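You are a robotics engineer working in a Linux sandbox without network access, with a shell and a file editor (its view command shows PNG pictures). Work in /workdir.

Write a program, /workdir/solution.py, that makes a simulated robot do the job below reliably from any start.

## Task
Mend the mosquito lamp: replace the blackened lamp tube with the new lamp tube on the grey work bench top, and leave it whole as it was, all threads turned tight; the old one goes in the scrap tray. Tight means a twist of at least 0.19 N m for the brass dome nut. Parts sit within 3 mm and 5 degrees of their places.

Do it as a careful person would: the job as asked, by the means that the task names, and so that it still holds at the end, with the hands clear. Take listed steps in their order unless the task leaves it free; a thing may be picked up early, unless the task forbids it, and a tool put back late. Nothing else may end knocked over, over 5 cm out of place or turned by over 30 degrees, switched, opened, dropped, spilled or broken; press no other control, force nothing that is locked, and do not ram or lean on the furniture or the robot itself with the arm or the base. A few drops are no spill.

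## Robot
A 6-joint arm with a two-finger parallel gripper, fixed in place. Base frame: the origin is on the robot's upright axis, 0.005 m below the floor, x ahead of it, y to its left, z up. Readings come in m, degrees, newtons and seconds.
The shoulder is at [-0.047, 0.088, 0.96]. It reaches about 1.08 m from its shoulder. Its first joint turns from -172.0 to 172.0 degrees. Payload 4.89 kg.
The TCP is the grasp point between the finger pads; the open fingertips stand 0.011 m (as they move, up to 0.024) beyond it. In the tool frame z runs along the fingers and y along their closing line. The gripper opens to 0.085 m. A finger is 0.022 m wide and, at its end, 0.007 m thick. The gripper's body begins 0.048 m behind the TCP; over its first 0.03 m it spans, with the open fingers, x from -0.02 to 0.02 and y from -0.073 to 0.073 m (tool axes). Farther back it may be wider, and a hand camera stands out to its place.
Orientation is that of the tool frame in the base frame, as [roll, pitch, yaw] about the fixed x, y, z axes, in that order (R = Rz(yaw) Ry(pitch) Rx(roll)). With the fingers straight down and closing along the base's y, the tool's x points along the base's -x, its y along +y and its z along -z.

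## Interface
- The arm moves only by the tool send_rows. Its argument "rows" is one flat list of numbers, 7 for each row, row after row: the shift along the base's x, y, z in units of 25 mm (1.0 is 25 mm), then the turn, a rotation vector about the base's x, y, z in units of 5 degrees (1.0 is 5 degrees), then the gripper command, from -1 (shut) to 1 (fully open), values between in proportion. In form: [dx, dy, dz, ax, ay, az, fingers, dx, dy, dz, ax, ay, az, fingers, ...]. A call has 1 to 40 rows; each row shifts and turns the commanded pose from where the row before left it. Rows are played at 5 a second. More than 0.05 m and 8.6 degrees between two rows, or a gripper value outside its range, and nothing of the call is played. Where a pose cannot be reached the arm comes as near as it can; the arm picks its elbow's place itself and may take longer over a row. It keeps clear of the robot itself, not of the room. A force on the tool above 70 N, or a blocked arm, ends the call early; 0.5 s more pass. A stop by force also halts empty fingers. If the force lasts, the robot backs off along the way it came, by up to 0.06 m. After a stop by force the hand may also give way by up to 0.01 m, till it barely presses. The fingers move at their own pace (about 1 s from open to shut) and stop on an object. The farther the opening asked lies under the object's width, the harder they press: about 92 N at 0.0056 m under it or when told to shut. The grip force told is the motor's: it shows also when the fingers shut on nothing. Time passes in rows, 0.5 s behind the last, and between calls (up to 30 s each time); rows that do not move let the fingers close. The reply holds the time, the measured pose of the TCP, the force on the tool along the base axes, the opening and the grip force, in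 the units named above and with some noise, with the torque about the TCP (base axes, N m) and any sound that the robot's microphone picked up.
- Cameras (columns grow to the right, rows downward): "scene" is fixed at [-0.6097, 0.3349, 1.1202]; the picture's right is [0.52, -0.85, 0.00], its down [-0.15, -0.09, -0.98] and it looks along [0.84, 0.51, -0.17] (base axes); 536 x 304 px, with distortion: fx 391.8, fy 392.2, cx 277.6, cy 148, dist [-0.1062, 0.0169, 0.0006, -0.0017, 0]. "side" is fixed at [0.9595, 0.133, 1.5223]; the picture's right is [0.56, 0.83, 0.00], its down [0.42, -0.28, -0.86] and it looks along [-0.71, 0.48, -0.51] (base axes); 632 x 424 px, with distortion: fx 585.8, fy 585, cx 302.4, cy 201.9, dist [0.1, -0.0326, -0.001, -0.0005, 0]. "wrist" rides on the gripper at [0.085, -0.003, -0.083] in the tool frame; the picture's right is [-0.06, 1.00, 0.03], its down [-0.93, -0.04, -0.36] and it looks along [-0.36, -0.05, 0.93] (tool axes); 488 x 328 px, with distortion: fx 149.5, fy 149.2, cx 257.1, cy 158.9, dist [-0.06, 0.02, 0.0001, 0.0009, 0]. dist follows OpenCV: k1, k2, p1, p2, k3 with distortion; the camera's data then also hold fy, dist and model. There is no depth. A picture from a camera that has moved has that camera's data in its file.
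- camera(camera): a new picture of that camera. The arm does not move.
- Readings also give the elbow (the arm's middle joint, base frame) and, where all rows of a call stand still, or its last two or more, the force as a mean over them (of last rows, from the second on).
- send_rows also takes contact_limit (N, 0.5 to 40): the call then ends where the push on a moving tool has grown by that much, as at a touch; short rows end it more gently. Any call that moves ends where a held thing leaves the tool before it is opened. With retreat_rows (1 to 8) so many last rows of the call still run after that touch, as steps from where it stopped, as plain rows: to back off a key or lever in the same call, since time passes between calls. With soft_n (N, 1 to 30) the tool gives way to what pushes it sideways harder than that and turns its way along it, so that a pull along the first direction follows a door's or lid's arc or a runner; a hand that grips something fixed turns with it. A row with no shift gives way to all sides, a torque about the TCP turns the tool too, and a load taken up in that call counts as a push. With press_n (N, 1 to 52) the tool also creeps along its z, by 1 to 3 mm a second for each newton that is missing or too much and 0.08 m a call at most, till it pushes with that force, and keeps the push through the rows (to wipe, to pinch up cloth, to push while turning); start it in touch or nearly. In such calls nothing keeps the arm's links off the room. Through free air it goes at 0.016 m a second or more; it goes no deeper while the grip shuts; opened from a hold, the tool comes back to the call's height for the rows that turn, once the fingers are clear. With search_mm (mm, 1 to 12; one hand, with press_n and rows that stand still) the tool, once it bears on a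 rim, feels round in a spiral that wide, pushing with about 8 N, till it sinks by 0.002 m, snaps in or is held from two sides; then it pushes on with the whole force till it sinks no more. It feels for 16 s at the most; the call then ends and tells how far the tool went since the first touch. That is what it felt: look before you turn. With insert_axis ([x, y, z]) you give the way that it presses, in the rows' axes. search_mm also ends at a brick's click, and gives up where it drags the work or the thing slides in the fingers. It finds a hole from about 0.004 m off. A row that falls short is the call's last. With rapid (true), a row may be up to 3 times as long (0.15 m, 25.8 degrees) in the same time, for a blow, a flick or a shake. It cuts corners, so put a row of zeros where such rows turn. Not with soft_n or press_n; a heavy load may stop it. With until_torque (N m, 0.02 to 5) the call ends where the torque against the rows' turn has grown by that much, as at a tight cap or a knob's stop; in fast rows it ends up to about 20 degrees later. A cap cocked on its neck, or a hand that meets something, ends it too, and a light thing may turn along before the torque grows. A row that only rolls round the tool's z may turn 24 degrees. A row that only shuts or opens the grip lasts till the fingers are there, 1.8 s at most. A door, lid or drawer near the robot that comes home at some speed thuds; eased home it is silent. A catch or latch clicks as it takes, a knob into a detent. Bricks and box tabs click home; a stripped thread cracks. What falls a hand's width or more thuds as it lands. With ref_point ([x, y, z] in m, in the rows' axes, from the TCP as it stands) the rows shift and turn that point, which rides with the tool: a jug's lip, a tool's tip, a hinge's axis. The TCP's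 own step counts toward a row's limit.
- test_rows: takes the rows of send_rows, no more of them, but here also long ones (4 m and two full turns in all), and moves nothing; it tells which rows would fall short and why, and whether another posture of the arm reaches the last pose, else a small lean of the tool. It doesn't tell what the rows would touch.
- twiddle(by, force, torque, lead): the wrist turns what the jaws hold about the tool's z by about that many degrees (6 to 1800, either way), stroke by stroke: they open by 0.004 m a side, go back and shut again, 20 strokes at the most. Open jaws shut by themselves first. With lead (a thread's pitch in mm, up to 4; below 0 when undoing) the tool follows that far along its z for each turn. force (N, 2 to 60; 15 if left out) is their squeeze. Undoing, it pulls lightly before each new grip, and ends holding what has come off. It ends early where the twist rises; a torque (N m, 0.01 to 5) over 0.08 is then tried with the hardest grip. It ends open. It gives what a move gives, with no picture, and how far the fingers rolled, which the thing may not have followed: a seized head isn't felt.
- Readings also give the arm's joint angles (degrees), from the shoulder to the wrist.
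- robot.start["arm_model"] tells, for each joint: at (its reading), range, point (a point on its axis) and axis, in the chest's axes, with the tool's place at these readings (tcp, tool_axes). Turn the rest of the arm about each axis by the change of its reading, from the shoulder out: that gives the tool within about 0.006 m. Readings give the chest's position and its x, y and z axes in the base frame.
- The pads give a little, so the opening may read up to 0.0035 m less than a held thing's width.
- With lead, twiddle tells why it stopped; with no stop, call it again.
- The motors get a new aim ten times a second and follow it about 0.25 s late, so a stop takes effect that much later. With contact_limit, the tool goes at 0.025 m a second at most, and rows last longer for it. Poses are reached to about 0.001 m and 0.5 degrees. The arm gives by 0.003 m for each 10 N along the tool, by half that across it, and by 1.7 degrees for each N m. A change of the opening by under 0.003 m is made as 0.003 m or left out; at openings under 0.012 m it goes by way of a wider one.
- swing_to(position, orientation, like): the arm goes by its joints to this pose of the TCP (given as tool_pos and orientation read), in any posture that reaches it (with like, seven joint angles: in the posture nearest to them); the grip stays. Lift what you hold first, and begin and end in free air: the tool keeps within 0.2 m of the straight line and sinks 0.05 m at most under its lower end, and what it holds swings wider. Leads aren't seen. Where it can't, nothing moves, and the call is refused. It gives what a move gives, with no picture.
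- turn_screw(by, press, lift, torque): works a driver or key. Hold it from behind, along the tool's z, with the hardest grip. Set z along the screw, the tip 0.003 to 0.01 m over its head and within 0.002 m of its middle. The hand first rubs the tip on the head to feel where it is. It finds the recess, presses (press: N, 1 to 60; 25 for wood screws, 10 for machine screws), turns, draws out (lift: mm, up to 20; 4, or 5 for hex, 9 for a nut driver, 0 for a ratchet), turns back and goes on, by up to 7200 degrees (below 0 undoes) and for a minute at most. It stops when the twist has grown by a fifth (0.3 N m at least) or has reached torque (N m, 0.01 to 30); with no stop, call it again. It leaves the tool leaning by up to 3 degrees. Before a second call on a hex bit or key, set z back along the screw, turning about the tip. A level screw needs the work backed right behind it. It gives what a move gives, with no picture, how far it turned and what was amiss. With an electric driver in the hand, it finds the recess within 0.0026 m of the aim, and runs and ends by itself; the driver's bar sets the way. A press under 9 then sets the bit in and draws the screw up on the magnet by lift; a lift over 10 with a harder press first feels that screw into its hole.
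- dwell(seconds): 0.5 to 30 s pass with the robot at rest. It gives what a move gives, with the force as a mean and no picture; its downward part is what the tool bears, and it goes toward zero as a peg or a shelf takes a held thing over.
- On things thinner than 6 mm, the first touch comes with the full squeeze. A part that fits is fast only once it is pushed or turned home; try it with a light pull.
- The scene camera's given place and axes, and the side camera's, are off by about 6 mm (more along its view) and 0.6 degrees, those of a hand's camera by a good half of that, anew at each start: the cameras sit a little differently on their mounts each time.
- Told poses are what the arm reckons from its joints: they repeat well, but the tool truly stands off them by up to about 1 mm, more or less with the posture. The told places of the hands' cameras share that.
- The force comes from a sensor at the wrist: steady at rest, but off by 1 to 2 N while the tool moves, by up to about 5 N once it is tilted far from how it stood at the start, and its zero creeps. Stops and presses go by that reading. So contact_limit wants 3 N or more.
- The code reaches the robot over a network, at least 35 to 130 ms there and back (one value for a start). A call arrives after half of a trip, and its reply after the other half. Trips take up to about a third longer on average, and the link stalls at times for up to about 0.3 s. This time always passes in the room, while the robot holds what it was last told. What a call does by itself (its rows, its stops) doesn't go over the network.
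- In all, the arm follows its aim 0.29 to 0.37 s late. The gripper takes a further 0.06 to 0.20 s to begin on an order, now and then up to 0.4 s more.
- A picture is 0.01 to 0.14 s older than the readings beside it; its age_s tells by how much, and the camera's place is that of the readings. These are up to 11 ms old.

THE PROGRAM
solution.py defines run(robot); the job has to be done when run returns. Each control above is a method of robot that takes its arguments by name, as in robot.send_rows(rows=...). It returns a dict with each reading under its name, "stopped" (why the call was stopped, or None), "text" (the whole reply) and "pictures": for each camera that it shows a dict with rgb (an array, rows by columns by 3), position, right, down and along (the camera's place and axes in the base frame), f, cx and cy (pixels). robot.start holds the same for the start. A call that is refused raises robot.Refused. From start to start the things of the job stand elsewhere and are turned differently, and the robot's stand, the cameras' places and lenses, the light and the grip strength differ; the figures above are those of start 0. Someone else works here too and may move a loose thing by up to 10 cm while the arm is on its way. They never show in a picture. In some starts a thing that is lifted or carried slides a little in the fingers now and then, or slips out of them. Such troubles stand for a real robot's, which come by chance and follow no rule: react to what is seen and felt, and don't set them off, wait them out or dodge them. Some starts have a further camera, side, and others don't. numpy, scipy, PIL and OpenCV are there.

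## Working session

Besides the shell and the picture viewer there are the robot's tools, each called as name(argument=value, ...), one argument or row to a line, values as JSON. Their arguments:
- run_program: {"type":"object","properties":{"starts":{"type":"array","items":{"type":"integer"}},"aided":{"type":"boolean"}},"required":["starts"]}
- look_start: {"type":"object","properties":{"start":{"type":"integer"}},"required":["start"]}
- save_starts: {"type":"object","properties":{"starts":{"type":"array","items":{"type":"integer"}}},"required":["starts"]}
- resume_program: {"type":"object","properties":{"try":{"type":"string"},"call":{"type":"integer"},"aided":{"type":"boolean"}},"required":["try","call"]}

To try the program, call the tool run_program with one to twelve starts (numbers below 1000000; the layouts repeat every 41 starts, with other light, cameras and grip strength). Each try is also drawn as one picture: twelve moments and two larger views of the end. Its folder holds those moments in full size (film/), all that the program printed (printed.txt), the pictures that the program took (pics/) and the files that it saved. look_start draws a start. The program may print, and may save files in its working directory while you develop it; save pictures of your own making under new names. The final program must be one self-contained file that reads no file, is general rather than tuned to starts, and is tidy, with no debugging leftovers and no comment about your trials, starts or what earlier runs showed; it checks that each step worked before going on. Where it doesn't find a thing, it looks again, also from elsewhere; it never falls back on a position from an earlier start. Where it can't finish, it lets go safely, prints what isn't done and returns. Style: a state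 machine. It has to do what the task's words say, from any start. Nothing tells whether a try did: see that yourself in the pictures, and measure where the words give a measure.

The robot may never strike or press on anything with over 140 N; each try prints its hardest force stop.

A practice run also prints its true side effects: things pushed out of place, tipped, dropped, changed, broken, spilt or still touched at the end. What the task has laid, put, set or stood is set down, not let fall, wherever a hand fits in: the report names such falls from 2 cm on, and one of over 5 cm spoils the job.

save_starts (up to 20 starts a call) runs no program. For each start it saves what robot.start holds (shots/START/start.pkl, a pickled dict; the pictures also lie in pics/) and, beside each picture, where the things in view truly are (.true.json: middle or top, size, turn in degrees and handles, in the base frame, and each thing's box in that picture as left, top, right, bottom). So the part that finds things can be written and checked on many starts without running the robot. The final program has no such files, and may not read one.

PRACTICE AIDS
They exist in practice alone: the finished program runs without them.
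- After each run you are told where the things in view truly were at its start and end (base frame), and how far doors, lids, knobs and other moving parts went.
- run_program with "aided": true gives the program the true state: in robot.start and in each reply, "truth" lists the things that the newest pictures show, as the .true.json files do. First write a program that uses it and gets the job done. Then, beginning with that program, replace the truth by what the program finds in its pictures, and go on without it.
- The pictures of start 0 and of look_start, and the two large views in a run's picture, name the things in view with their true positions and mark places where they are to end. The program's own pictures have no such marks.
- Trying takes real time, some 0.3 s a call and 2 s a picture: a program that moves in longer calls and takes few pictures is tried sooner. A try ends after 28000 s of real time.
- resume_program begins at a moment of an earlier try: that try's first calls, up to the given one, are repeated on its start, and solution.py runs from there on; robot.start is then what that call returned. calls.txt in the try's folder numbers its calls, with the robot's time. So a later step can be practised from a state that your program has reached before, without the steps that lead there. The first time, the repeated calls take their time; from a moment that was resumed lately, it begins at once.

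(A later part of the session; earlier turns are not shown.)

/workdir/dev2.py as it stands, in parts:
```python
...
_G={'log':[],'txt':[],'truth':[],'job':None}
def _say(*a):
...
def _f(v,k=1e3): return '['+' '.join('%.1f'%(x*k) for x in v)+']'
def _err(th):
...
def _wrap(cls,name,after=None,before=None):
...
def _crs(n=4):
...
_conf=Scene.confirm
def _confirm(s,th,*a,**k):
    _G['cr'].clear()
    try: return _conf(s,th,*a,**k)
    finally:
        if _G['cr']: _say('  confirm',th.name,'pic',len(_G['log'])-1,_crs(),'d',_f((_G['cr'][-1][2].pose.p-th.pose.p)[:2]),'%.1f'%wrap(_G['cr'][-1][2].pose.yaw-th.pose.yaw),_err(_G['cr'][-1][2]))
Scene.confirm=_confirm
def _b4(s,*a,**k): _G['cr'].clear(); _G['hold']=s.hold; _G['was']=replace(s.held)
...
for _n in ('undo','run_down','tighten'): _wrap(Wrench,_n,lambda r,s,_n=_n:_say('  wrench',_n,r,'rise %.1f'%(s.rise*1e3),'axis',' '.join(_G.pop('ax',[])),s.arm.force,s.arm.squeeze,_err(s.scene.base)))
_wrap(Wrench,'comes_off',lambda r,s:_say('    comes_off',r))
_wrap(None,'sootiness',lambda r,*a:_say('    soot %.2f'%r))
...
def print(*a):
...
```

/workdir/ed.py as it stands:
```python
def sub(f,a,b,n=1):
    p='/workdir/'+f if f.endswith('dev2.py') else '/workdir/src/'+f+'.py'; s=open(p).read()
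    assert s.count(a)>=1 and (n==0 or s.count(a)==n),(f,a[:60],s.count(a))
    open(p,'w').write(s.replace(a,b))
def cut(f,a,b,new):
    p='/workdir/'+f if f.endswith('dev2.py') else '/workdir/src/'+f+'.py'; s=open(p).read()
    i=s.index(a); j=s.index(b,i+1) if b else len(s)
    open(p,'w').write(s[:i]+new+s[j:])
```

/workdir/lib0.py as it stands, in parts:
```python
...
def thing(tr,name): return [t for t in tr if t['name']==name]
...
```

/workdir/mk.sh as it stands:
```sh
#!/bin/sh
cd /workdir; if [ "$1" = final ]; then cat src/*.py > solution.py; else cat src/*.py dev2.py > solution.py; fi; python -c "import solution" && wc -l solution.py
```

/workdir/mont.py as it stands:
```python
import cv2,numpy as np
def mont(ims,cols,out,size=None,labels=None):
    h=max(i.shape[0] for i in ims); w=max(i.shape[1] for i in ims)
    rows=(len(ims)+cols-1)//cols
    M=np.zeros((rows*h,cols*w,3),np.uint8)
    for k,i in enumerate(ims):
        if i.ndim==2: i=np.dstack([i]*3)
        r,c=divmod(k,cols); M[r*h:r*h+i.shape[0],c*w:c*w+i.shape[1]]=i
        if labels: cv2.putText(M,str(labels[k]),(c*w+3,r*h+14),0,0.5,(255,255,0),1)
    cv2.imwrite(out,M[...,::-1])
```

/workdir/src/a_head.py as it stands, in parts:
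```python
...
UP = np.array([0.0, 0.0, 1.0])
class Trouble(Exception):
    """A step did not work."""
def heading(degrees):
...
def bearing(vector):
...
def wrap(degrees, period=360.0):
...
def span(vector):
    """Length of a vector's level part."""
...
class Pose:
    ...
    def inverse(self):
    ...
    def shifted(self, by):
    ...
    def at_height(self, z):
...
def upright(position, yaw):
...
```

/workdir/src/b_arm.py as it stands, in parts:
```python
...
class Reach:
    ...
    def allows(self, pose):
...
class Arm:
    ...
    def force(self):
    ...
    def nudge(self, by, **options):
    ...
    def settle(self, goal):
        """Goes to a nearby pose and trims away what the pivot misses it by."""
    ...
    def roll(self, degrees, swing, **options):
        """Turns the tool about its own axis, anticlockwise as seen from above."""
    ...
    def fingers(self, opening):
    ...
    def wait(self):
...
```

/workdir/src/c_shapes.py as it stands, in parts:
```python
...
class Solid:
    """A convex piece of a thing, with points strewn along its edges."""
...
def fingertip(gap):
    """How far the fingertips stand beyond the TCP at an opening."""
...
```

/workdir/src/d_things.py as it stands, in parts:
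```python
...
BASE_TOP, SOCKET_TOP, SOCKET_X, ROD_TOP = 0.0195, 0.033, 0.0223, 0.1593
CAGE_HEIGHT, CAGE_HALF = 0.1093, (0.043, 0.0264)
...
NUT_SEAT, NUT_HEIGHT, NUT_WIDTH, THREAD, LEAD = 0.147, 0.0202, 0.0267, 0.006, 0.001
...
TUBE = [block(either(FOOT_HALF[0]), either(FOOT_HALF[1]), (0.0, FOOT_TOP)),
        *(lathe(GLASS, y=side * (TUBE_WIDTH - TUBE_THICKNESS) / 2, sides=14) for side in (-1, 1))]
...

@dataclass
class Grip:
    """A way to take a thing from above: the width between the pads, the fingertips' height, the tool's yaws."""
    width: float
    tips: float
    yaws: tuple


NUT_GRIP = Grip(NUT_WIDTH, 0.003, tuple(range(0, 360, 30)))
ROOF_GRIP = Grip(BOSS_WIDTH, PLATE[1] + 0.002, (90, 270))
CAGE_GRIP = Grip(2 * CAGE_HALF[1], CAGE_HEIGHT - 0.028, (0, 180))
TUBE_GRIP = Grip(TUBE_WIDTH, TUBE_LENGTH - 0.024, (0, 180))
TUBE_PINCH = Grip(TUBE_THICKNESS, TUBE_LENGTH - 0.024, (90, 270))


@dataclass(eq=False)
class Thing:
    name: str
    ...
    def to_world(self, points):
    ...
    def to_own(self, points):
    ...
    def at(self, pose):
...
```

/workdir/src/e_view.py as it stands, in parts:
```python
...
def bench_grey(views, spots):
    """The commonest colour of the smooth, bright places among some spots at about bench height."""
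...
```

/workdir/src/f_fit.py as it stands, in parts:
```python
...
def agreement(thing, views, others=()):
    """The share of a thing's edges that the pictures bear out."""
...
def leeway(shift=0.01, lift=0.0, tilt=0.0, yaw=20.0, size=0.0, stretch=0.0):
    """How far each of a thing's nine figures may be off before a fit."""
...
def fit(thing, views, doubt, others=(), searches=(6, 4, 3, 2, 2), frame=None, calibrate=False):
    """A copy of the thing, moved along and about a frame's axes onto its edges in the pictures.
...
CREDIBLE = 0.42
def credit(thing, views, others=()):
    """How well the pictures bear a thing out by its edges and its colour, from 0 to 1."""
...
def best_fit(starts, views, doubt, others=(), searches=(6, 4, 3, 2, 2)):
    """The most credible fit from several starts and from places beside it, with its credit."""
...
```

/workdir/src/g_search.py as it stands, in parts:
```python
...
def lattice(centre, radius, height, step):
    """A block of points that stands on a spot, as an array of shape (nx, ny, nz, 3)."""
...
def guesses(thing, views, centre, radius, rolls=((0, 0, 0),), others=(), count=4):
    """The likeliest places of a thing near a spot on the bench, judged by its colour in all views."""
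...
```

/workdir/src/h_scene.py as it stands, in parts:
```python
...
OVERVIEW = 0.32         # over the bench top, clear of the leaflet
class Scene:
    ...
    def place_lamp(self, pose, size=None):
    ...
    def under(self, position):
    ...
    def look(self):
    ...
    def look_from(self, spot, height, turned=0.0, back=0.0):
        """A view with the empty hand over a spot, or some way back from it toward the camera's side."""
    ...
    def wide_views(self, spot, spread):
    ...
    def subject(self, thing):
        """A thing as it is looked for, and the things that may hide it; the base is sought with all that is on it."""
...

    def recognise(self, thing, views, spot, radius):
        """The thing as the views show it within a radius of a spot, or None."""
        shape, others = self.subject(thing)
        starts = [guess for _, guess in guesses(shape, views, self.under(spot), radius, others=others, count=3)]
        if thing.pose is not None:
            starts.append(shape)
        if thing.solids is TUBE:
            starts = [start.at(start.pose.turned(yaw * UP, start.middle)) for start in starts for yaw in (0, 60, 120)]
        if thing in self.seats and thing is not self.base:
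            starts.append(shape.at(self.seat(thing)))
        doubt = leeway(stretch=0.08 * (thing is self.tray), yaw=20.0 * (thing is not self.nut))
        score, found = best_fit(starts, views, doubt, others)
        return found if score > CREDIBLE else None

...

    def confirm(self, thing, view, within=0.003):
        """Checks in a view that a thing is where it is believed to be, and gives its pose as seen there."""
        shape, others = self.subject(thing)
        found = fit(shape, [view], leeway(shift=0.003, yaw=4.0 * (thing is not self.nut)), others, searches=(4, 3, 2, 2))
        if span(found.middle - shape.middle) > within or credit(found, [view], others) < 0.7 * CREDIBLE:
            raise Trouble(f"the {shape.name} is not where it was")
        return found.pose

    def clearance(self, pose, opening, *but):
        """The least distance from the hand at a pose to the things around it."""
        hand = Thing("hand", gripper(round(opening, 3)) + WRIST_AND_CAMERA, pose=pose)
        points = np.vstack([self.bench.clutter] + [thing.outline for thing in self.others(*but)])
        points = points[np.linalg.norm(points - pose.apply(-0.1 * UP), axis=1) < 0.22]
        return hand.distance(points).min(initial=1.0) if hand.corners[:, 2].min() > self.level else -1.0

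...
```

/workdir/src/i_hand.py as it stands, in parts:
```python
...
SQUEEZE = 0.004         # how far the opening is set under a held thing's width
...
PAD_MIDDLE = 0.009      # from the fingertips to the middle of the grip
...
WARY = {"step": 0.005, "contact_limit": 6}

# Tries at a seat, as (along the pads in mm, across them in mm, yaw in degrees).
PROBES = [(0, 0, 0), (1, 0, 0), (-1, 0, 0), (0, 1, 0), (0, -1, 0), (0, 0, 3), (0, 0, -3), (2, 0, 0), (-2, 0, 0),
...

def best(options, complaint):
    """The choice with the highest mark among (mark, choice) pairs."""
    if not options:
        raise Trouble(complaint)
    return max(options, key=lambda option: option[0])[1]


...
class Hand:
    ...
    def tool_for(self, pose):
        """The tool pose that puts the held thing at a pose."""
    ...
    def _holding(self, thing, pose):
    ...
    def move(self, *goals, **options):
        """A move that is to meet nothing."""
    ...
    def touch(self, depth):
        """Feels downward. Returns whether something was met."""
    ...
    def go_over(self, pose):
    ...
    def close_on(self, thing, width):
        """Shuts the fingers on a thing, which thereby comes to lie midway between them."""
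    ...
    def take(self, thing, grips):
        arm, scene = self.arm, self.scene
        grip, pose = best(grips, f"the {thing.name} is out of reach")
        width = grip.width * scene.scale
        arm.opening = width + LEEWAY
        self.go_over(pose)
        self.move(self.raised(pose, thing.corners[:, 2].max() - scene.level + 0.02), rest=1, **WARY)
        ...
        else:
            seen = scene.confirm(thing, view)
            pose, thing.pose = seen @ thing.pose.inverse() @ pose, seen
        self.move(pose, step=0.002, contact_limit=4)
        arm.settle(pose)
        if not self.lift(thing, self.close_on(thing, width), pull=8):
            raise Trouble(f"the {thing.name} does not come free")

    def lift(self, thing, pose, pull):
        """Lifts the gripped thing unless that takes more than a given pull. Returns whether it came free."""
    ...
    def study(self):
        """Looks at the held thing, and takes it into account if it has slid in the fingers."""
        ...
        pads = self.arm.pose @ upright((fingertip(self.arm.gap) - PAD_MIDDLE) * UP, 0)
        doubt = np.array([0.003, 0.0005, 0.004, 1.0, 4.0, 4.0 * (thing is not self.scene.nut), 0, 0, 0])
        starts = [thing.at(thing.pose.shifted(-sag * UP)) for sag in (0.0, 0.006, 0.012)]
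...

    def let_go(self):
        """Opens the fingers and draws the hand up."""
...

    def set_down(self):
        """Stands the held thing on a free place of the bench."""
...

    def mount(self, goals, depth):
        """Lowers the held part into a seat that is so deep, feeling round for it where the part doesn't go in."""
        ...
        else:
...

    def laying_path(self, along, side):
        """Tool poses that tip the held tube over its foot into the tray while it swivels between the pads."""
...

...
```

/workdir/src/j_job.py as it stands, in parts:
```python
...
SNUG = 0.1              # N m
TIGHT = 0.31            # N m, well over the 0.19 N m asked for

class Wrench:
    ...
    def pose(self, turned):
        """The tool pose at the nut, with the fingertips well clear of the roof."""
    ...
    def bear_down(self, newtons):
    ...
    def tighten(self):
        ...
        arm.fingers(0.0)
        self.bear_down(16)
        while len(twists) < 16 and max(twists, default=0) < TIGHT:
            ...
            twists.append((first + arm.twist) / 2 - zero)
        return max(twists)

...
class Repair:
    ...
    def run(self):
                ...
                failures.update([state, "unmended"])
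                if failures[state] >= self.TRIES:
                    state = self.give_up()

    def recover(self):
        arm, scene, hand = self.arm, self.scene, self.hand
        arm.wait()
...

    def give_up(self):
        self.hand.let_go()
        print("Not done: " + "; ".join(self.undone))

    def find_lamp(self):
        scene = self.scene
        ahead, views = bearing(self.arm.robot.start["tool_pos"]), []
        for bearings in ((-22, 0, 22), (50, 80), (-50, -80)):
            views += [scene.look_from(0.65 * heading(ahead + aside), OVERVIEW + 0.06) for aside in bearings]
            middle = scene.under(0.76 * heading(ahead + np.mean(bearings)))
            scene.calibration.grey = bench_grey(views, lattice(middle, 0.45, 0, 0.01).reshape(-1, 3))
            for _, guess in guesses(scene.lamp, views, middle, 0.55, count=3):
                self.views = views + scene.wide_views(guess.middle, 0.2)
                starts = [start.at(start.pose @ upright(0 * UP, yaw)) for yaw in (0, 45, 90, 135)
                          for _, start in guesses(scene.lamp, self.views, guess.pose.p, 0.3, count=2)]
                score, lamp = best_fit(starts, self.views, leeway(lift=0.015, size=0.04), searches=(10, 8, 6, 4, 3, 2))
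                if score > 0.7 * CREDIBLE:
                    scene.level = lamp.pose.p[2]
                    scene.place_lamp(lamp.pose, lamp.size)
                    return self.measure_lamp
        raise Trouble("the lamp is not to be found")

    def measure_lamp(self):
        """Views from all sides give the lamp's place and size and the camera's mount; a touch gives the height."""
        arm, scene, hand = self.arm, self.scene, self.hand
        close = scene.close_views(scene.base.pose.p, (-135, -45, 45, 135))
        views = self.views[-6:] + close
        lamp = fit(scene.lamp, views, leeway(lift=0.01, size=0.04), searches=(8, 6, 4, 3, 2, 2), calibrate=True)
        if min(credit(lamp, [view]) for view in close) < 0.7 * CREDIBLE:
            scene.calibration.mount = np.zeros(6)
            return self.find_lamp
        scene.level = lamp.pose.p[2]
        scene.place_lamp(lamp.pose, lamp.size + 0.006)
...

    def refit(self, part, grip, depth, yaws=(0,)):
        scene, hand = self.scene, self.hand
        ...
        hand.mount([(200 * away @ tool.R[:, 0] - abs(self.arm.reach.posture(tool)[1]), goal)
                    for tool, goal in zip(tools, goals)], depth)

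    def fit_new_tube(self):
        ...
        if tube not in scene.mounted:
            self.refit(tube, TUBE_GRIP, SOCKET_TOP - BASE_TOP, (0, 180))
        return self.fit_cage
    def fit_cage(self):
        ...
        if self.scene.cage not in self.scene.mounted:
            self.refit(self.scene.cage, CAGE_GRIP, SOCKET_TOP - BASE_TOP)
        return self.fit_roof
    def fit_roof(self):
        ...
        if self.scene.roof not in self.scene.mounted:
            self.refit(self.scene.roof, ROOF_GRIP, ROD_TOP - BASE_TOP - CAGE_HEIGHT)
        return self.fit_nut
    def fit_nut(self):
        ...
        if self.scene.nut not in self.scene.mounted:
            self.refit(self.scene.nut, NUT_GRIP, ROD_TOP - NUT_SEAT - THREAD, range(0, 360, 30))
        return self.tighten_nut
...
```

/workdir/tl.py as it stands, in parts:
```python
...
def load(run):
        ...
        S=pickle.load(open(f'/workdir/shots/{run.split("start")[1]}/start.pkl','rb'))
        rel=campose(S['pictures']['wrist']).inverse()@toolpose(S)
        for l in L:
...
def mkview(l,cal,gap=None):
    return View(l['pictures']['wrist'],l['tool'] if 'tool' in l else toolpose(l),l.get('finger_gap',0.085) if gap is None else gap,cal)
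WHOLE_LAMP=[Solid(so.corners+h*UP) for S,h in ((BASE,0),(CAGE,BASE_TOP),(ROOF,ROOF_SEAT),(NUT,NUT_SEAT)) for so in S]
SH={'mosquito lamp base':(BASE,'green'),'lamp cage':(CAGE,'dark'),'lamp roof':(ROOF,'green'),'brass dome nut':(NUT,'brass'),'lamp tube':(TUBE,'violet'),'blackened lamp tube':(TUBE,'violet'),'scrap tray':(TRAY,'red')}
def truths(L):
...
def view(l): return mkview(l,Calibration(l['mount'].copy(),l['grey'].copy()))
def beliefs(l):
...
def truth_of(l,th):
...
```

View /workdir/v/a.png

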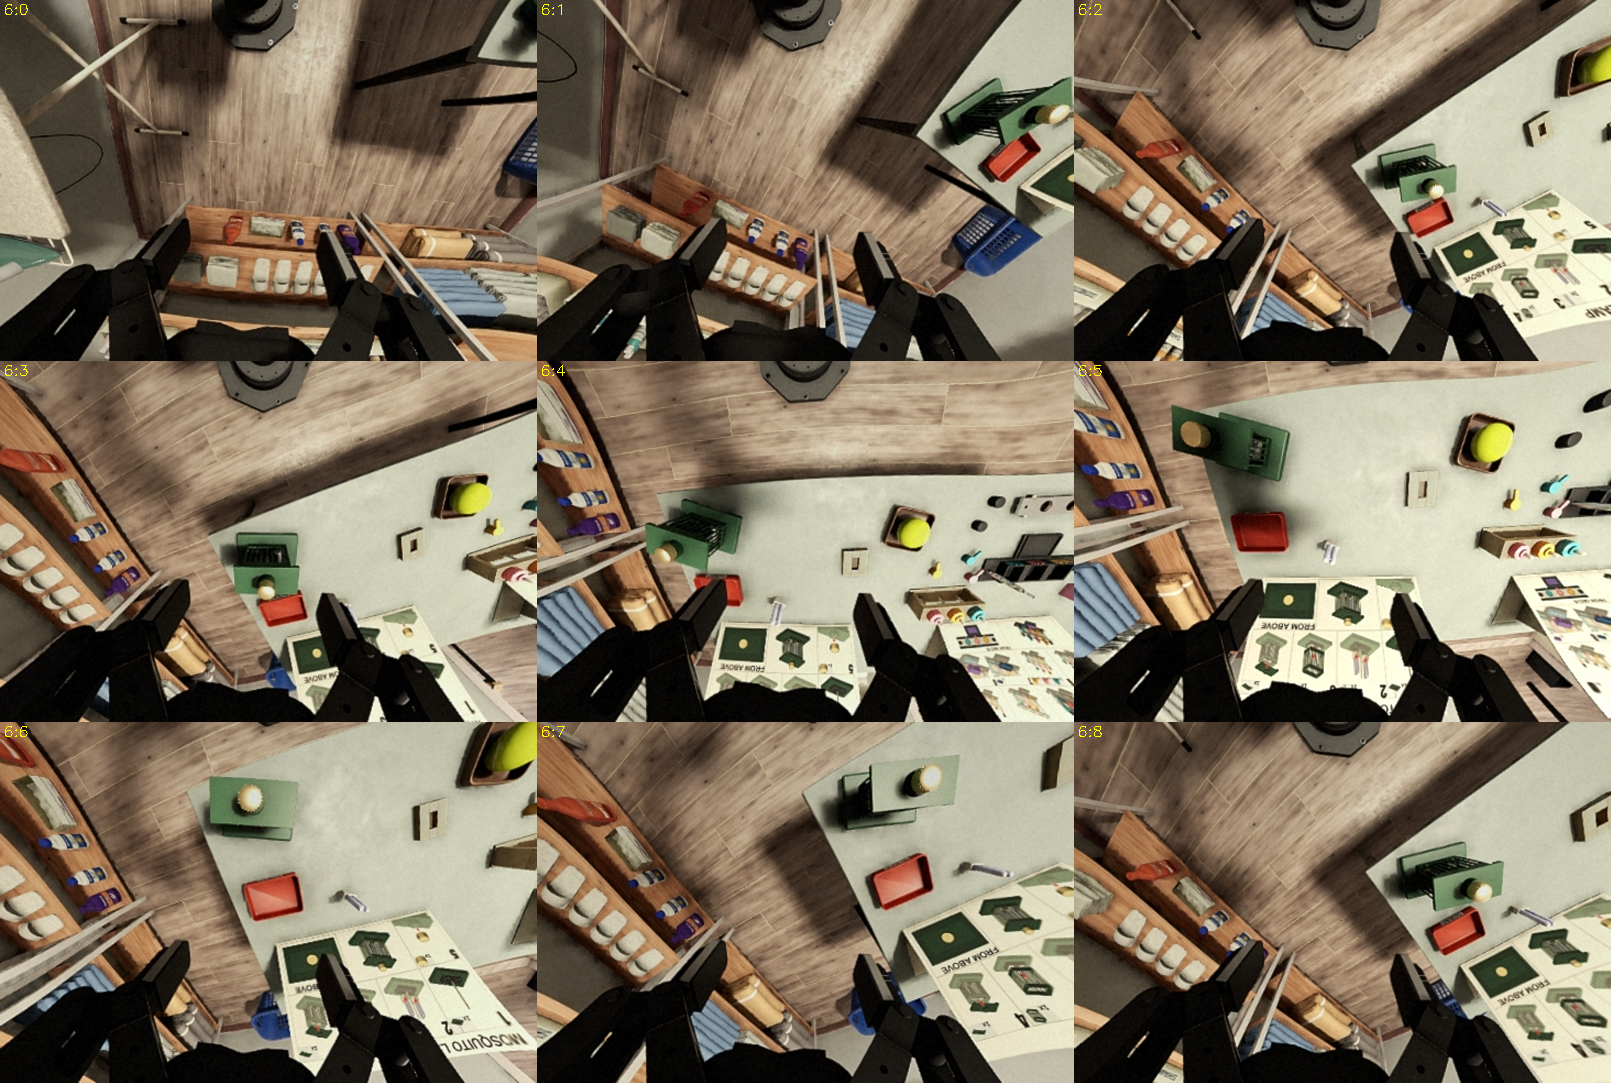

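```bash
cd /workdir && cat > t13.py <<'EOF'
from tl import *
from collections import defaultdict
R=defaultdict(list); C=defaultdict(list)
for r in sorted(glob.glob('runs/013_*')):
    L=load(r[5:])
    for i,l in enumerate(L):
        name=l['held']
        if not name or 'wrist' not in l['pictures']: continue
        B=beliefs(l); th=B[name]; v=view(l); o=[b for b in B.values() if b is not th]; t=truth_of(l,th)
        if t is None: continue
        pads=v.hand.pose@upright((fingertip(l['finger_gap'])-PAD_MIDDLE)*UP,0)
        e=lambda f:[*((f.middle-t['centre'])@pads.R*1e3),wrap(f.pose.yaw-t['yaw'],180)*(name!='dome nut'),agreement(f,[v],o)]
        if abs(e(th)[2])>4: continue
        y={'cage':0.5,'roof':5,'dome nut':0}.get(name,25)
        out=[e(th)]
        for doubt,se in (([0.0003,0.0001,0.0003,.1,.2,y],(3,2,2)),([0.001,0.0001,0.0003,.1,.2,y],(3,2,2)),([0.001,0.0003,0.006,.5,4,y],(8,6,4,3,2,2)),([0.003,0.0003,0.006,.5,8,y],(8,6,4,3,2,2))):
            out.append(e(fit(th,[v],np.array(doubt+[0,0,0]),o,se,frame=pads)))
        R[name].append(out)
        if l['tag'].startswith('fit') and not L[i-1]['held']:
            M=[n for n in B if l['belief'][n][3]]; b=B['lamp base']
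            lamp=replace(b,solids=[Solid(b.to_own(B[n].to_world(s.corners))) for n in M for s in B[n].solids]); oo=[B[n] for n in B if n not in M]
            row=[credit(lamp,[v],oo)]
            for sh,se in ((0.003,(4,3,2,2)),(0.001,(2,2))):
                f=fit(lamp,[v],leeway(shift=sh,yaw=4),oo,se); row+=[credit(f,[v],oo),span(f.pose.p-lamp.pose.p)*1e3]
            row+=[max(credit(lamp.at(lamp.pose.shifted(d*heading(a))),[v],oo) for a in range(0,360,45)) for d in (0.01,0.03)]
            C[name].append(row)
np.set_printoptions(precision=2)
for n,a in R.items():
    a=np.array(a); print(n,len(a))
    for k in range(a.shape[1]): print('   ',a[:,k].mean(0),a[:,k].std(0),'gain',(a[:,k,4]-a[:,1,4]).max().round(2))
for n,a in C.items():
    a=np.array(a); print(n,len(a),a.min(0),a.max(0))
EOF
python t13.py
```

```text
dome nut 24
    [ 0.1  -0.08  0.35  0.    0.56] [0.5  0.34 0.79 0.   0.13] gain -0.0
    [ 0.16 -0.07  0.4   0.    0.62] [0.49 0.34 0.77 0.   0.12] gain 0.0
    [ 0.31 -0.07  0.38  0.    0.66] [0.54 0.34 0.78 0.   0.06] gain 0.41
    [ 0.02 -0.04  0.86  0.    0.68] [0.48 0.35 0.9  0.   0.05] gain 0.5
    [-0.11 -0.04  1.03  0.    0.69] [0.52 0.35 0.97 0.   0.05] gain 0.5
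roof 24
    [ 0.    0.02  0.15 -0.09  0.64] [0.43 0.31 0.8  0.48 0.1 ] gain -0.01
    [ 0.01  0.03  0.4  -0.34  0.7 ] [0.4  0.3  0.76 0.53 0.09] gain 0.0
    [-0.01  0.03  0.4  -0.36  0.7 ] [0.41 0.3  0.78 0.55 0.09] gain 0.06
    [-0.29  0.12  1.16 -0.19  0.75] [0.4  0.33 0.72 0.63 0.08] gain 0.18
    [-0.33  0.12  1.17 -0.17  0.75] [0.46 0.33 0.73 0.65 0.08] gain 0.2
cage 23
    [-0.15 -0.12  0.3   0.02  0.62] [0.48 0.26 1.05 0.27 0.06] gain -0.01
    [-0.47 -0.1   0.68 -0.    0.69] [0.47 0.26 1.14 0.23 0.06] gain 0.0
    [-0.58 -0.09  0.77 -0.03  0.7 ] [0.46 0.27 1.15 0.22 0.07] gain 0.04
    [-1.    0.02  2.18 -0.09  0.79] [0.38 0.31 0.62 0.24 0.04] gain 0.33
    [-1.09  0.01  2.17 -0.09  0.79] [0.51 0.32 0.67 0.24 0.05] gain 0.33
blackened tube 10
    [ 0.16 -0.04 -0.3   0.24  0.62] [0.58 0.34 0.48 0.3  0.06] gain 0.0
    [ 0.15 -0.04 -0.27  0.09  0.64] [0.5  0.32 0.48 1.52 0.07] gain 0.0
    [ 0.2  -0.04 -0.26  0.2   0.65] [0.47 0.32 0.47 1.24 0.07] gain 0.02
    [-0.03  0.03  0.22 -0.24  0.68] [0.5  0.29 0.76 0.7  0.07] gain 0.08
    [-0.59  0.02  1.03 -0.24  0.69] [0.53 0.3  0.8  0.69 0.08] gain 0.1
new tube 51
    [ 0.01  0.07  0.19 -0.21  0.59] [0.56 0.42 0.47 4.74 0.09] gain 0.0
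    [-0.11  0.08  0.14  0.21  0.62] [0.52 0.42 0.48 1.39 0.1 ] gain 0.0
    [-0.4   0.08  0.19 -0.08  0.64] [0.49 0.42 0.48 0.91 0.09] gain 0.08
    [-0.35  0.16  0.05 -0.03  0.66] [0.49 0.4  0.78 0.79 0.09] gain 0.12
    [-0.76  0.17  0.58 -0.05  0.66] [0.67 0.41 1.   0.78 0.09] gain 0.13
new tube 25 [0.51 0.56 0.11 0.52 0.03 0.26 0.15] [0.8  0.8  3.69 0.8  0.91 0.53 0.32]
cage 7 [0.63 0.67 0.1  0.66 0.07 0.28 0.17] [0.78 0.78 1.46 0.79 0.77 0.52 0.42]
roof 7 [0.61 0.63 0.2  0.64 0.18 0.36 0.32] [0.76 0.76 0.84 0.76 0.64 0.49 0.52]
dome nut 7 [0.71 0.74 0.15 0.74 0.14 0.23 0.21] [0.81 0.84 0.77 0.84 0.74 0.49 0.4 ]
```

```bash
cd /workdir && python - <<'EOF'
from ed import *
cut('h_scene','    def confirm','    def clearance','''    def confirm(self, thing, view, within=0.003):
        """Checks in a view that a thing is where it is believed to be, and gives its pose as seen there."""
        shape, others = self.subject(thing)
        doubt = leeway(shift=0.005, yaw=10.0 * (thing is not self.nut))
        found = fit(shape, [view], doubt / 3, others, searches=(3, 2, 2))
        score, rival = best_fit([found], [view], doubt, others)
        if score > credit(found, [view], others) + 0.08:
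            found = rival
        if span(found.middle - shape.middle) > within or credit(found, [view], others) < 0.8 * CREDIBLE:
            raise Trouble(f"the {shape.name} is not where it was")
        return found.pose

''')
sub('i_hand','seen = scene.confirm(thing, view)','seen = scene.confirm(thing, view, within=0.007)')
sub('i_hand','''            pose, thing.pose = seen @ thing.pose.inverse() @ pose, seen
''','''            pose, thing.pose = seen @ thing.pose.inverse() @ pose, seen
            self.move(pose.at_height(arm.aim.p[2]))
''')
cut('i_hand','        doubt = np.array([0.003, 0.0005','    def let_go','''        spin = 25.0 * (thing.solids is TUBE)
        steady = fit(thing, [view], np.array([0.001, 0, 0.001, 0, 0.2, spin, 0, 0, 0]), others, (3, 2, 2, 2), pads)
        doubt = np.array([0.0015, 0.0003, 0.006, 0.5, 8.0, spin, 0, 0, 0])
        fits = [fit(thing.at(thing.pose.shifted(-sag * UP)), [view], doubt, others, (8, 6, 4, 3, 2, 2), pads)
                for sag in np.arange(0, 0.04, 0.006)]
        slid = max(fits, key=lambda found: agreement(found, [view], others))
        if (np.linalg.norm(slid.pose.p - thing.pose.p) > 0.004
                and agreement(slid, [view], others) > agreement(steady, [view], others) + 0.1):
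            self._holding(thing, slid.pose)
        else:
            self._holding(thing, thing.pose @ upright(0 * UP, (thing.pose.inverse() @ steady.pose).yaw))
        return view

''')
cut('i_hand','# Tries at a seat','def best(','''
class Probing:
    """Chooses where to try a seat next, as (x, y, yaw) off its believed place, given where it was missed."""

    def __init__(self, play):
        self.play = np.array(play)
        spread = np.repeat([[0.0007, 0.0007, 1.2], [0.0018, 0.0018, 3.0]], (600, 200), axis=0)
        self.places = np.random.default_rng(0).normal(0, spread)
        self.odds = np.ones(len(self.places))

    def fits(self, tries):
        return np.all(abs(tries[..., None, :] - self.places) < self.play, axis=-1)

    def missed(self, place):
        self.odds[self.fits(place)] *= 0.15

    def next(self):
        fits = self.fits(self.places)
        near = fits[np.argmax(fits @ self.odds)]
        return np.average(self.places[near], axis=0, weights=self.odds[near]) * (self.odds.min() < 1)


''')
cut('i_hand','    def mount','    def laying_path','''    def mount(self, goals, seating):
        """Lowers the held part into its seat, feeling round for it where the part doesn't go in."""
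        arm, scene, part = self.arm, self.scene, self.held
        goal = best([(mark, goal) for mark, goal in goals if arm.reach.allows(self.tool_for(goal))],
                    f"the seat of the {part.name} is out of reach")
        self.go_over(self.tool_for(goal))
        scene.confirm(scene.base, self.study())
        self.move(self.tool_for(goal).shifted((seating.depth + 0.015) * UP), rest=1, **WARY)
        probing, hover = Probing(seating.play), seating.depth + 0.003
        for attempt in range(16):
            if attempt % 3 == 0:
                self.study()
            x, y, yaw = probing.next()
            arm.settle(self.tool_for(goal @ upright((x, y, hover), yaw)))
            met = self.touch(hover + 0.008)
            miss = goal.inverse() @ part.pose
            if met and miss.p[2] < seating.home:
                break
            probing.missed(np.array([*miss.p[:2], miss.yaw]))
            self.move(arm.aim.shifted(max(0.003, hover - miss.p[2]) * UP), step=0.005)
        else:
            raise Trouble(f"the {part.name} did not go into its seat")
        part.pose = goal
        scene.mounted.add(part)
        self.let_go()
        scene.confirm(part, scene.look())

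''')
sub('d_things','''@dataclass(eq=False)
class Thing''','''@dataclass
class Seating:
    """How a part goes into its seat: from how high, with what play (x, y, yaw), and from what height on it is home."""
    depth: float
    play: tuple
    home: float


TUBE_SEATING = Seating(SOCKET_TOP - BASE_TOP, (0.0006, 0.0006, 2.5), 0.005)
CAGE_SEATING = Seating(SOCKET_TOP - BASE_TOP, (0.0008, 0.0008, 1.5), 0.005)
ROOF_SEATING = Seating(ROD_TOP - BASE_TOP - CAGE_HEIGHT, (0.0008, 0.0008, 2.5), 0.0028)
NUT_SEATING = Seating(ROD_TOP - NUT_SEAT - THREAD, (0.0007, 0.0007, 90), 0.0028)


@dataclass(eq=False)
class Thing''')
sub('d_things','CAGE_HEIGHT - 0.028','CAGE_HEIGHT - 0.042')
sub('j_job','grip, depth, yaws','grip, seating, yaws'); sub('j_job','goals)], depth)','goals)], seating)')
sub('j_job','TUBE_GRIP, SOCKET_TOP - BASE_TOP','TUBE_GRIP, TUBE_SEATING');sub('j_job','CAGE_GRIP, SOCKET_TOP - BASE_TOP','CAGE_GRIP, CAGE_SEATING')
sub('j_job','ROD_TOP - BASE_TOP - CAGE_HEIGHT','ROOF_SEATING');sub('j_job','ROD_TOP - NUT_SEAT - THREAD','NUT_SEATING')
cut('j_job','        self.bear_down(16)','        return max(twists)','''        lowest = self.pose(0).p[2] - 0.004
        while len(twists) < 14 and max(twists, default=0) < TIGHT:
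            if arm.pose.p[2] > lowest:
                self.bear_down(20)
            arm.roll(-1.5, 2)
            first = arm.twist
            arm.wait()
            twists.append((first + arm.twist) / 2 - zero)
''')
sub('j_job','TIGHT = 0.31 ','TIGHT = 0.3  ')
cut('j_job','    def give_up','    def measure_lamp','''    def give_up(self):
        self.hand.put_down_anyhow()
        print("Not done: " + "; ".join(self.undone))

    def find_lamp(self):
        """Sweeps the camera over the bench, then circles the likeliest place till that stays the likeliest."""
        scene = self.scene
        ahead, views = bearing(self.arm.robot.start["tool_pos"]), []
        for bearings in ((-36, -12, 12, 36), (60, 85), (-60, -85)):
            views += [scene.look_from(0.65 * heading(ahead + aside), OVERVIEW + 0.06) for aside in bearings]
            middle = scene.under(0.76 * heading(ahead + np.mean(bearings)))
            scene.calibration.grey = bench_grey(views, lattice(middle, 0.55, 0, 0.01).reshape(-1, 3))
            lamp = scene.likeliest_lamp(views, middle)
            for _ in range(3 if lamp else 0):
                spot = scene.under(lamp.middle)
                self.views = scene.wide_views(spot, 0.2) + views
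                lamp = scene.likeliest_lamp(self.views, spot) or lamp
                if span(lamp.middle - spot) < 0.1 and credit(lamp, self.views) > 0.8 * CREDIBLE:
                    scene.level = lamp.pose.p[2]
                    scene.place_lamp(lamp.pose, lamp.size)
                    return self.measure_lamp
        raise Trouble("the lamp is not to be found")

''')
sub('j_job','views = self.views[-6:] + close','views = self.views[:6] + close')
sub('j_job','''            scene.calibration.mount = np.zeros(6)
            return self.find_lamp
''','''            scene.calibration.mount = np.zeros(6)
            raise Trouble("the lamp is not where it was seen")
''')
sub('j_job','''                if failures[state] >= self.TRIES:
                    state = self.give_up()
''','''                if failures[state] >= self.TRIES:
                    state = self.give_up()
                elif state == self.measure_lamp:
                    state = self.find_lamp
''')
sub('h_scene','''    def recognise(''','''    def likeliest_lamp(self, views, spot):
        starts = [guess.at(guess.pose @ upright(0 * UP, yaw))
                  for _, guess in guesses(self.lamp, views, spot, 0.55) for yaw in (0, 45, 90, 135)]
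        return best_fit(starts, views, leeway(lift=0.015, size=0.03), searches=(10, 8, 6, 4, 3, 2))[1]

    def recognise(''')
sub('i_hand','''    def set_down(self):''','''    def put_down_anyhow(self):
        """Lowers what is held till something bears it, and lets go."""
        if self.held and self.arm.squeeze > 3:
            self.arm.nudge(-(self.arm.pose.p[2] - self.scene.level) * UP, step=0.002, contact_limit=3)
        self.let_go()

    def set_down(self):''')
sub('i_hand','''        if not self.lift(thing, self.close_on(thing, width), pull=8):''','''        pose = self.close_on(thing, width)
        if thing.solids is not TUBE:
            arm.fingers(width - 2 * SQUEEZE)
        if not self.lift(thing, pose, pull=8):''')
sub('dev2.py',"_wrap(Wrench,'comes_off'","_wrap(Arm,'roll',lambda r,s,d,*a,**k:abs(d)<2 and _G.setdefault('ax',[]).append('%.2f/%.0f/%.1f'%(s.twist,s.force[2],(s.pose.p[2]-_G['job'].wrench.pose(0).p[2])*1e3)))\n_wrap(Wrench,'comes_off'")
cut('dev2.py','def _confirm','Scene.confirm=','''def _confirm(s,th,*a,**k):
    _G['cr'].clear(); r=None
    try:
        r=_conf(s,th,*a,**k); return r
    finally: _say('  confirm',th.name,'pic',len(_G['log'])-1,'%.2f'%_G['cr'][-1][0],_crs(2),*(('d',_f((r.p-th.pose.p)[:2]),'%.1f'%wrap(r.yaw-th.pose.yaw),_err(th.at(r))) if r else ('FAILED',_err(th))))
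''')
EOF
./mk.sh
```

```text
1625 solution.py
```

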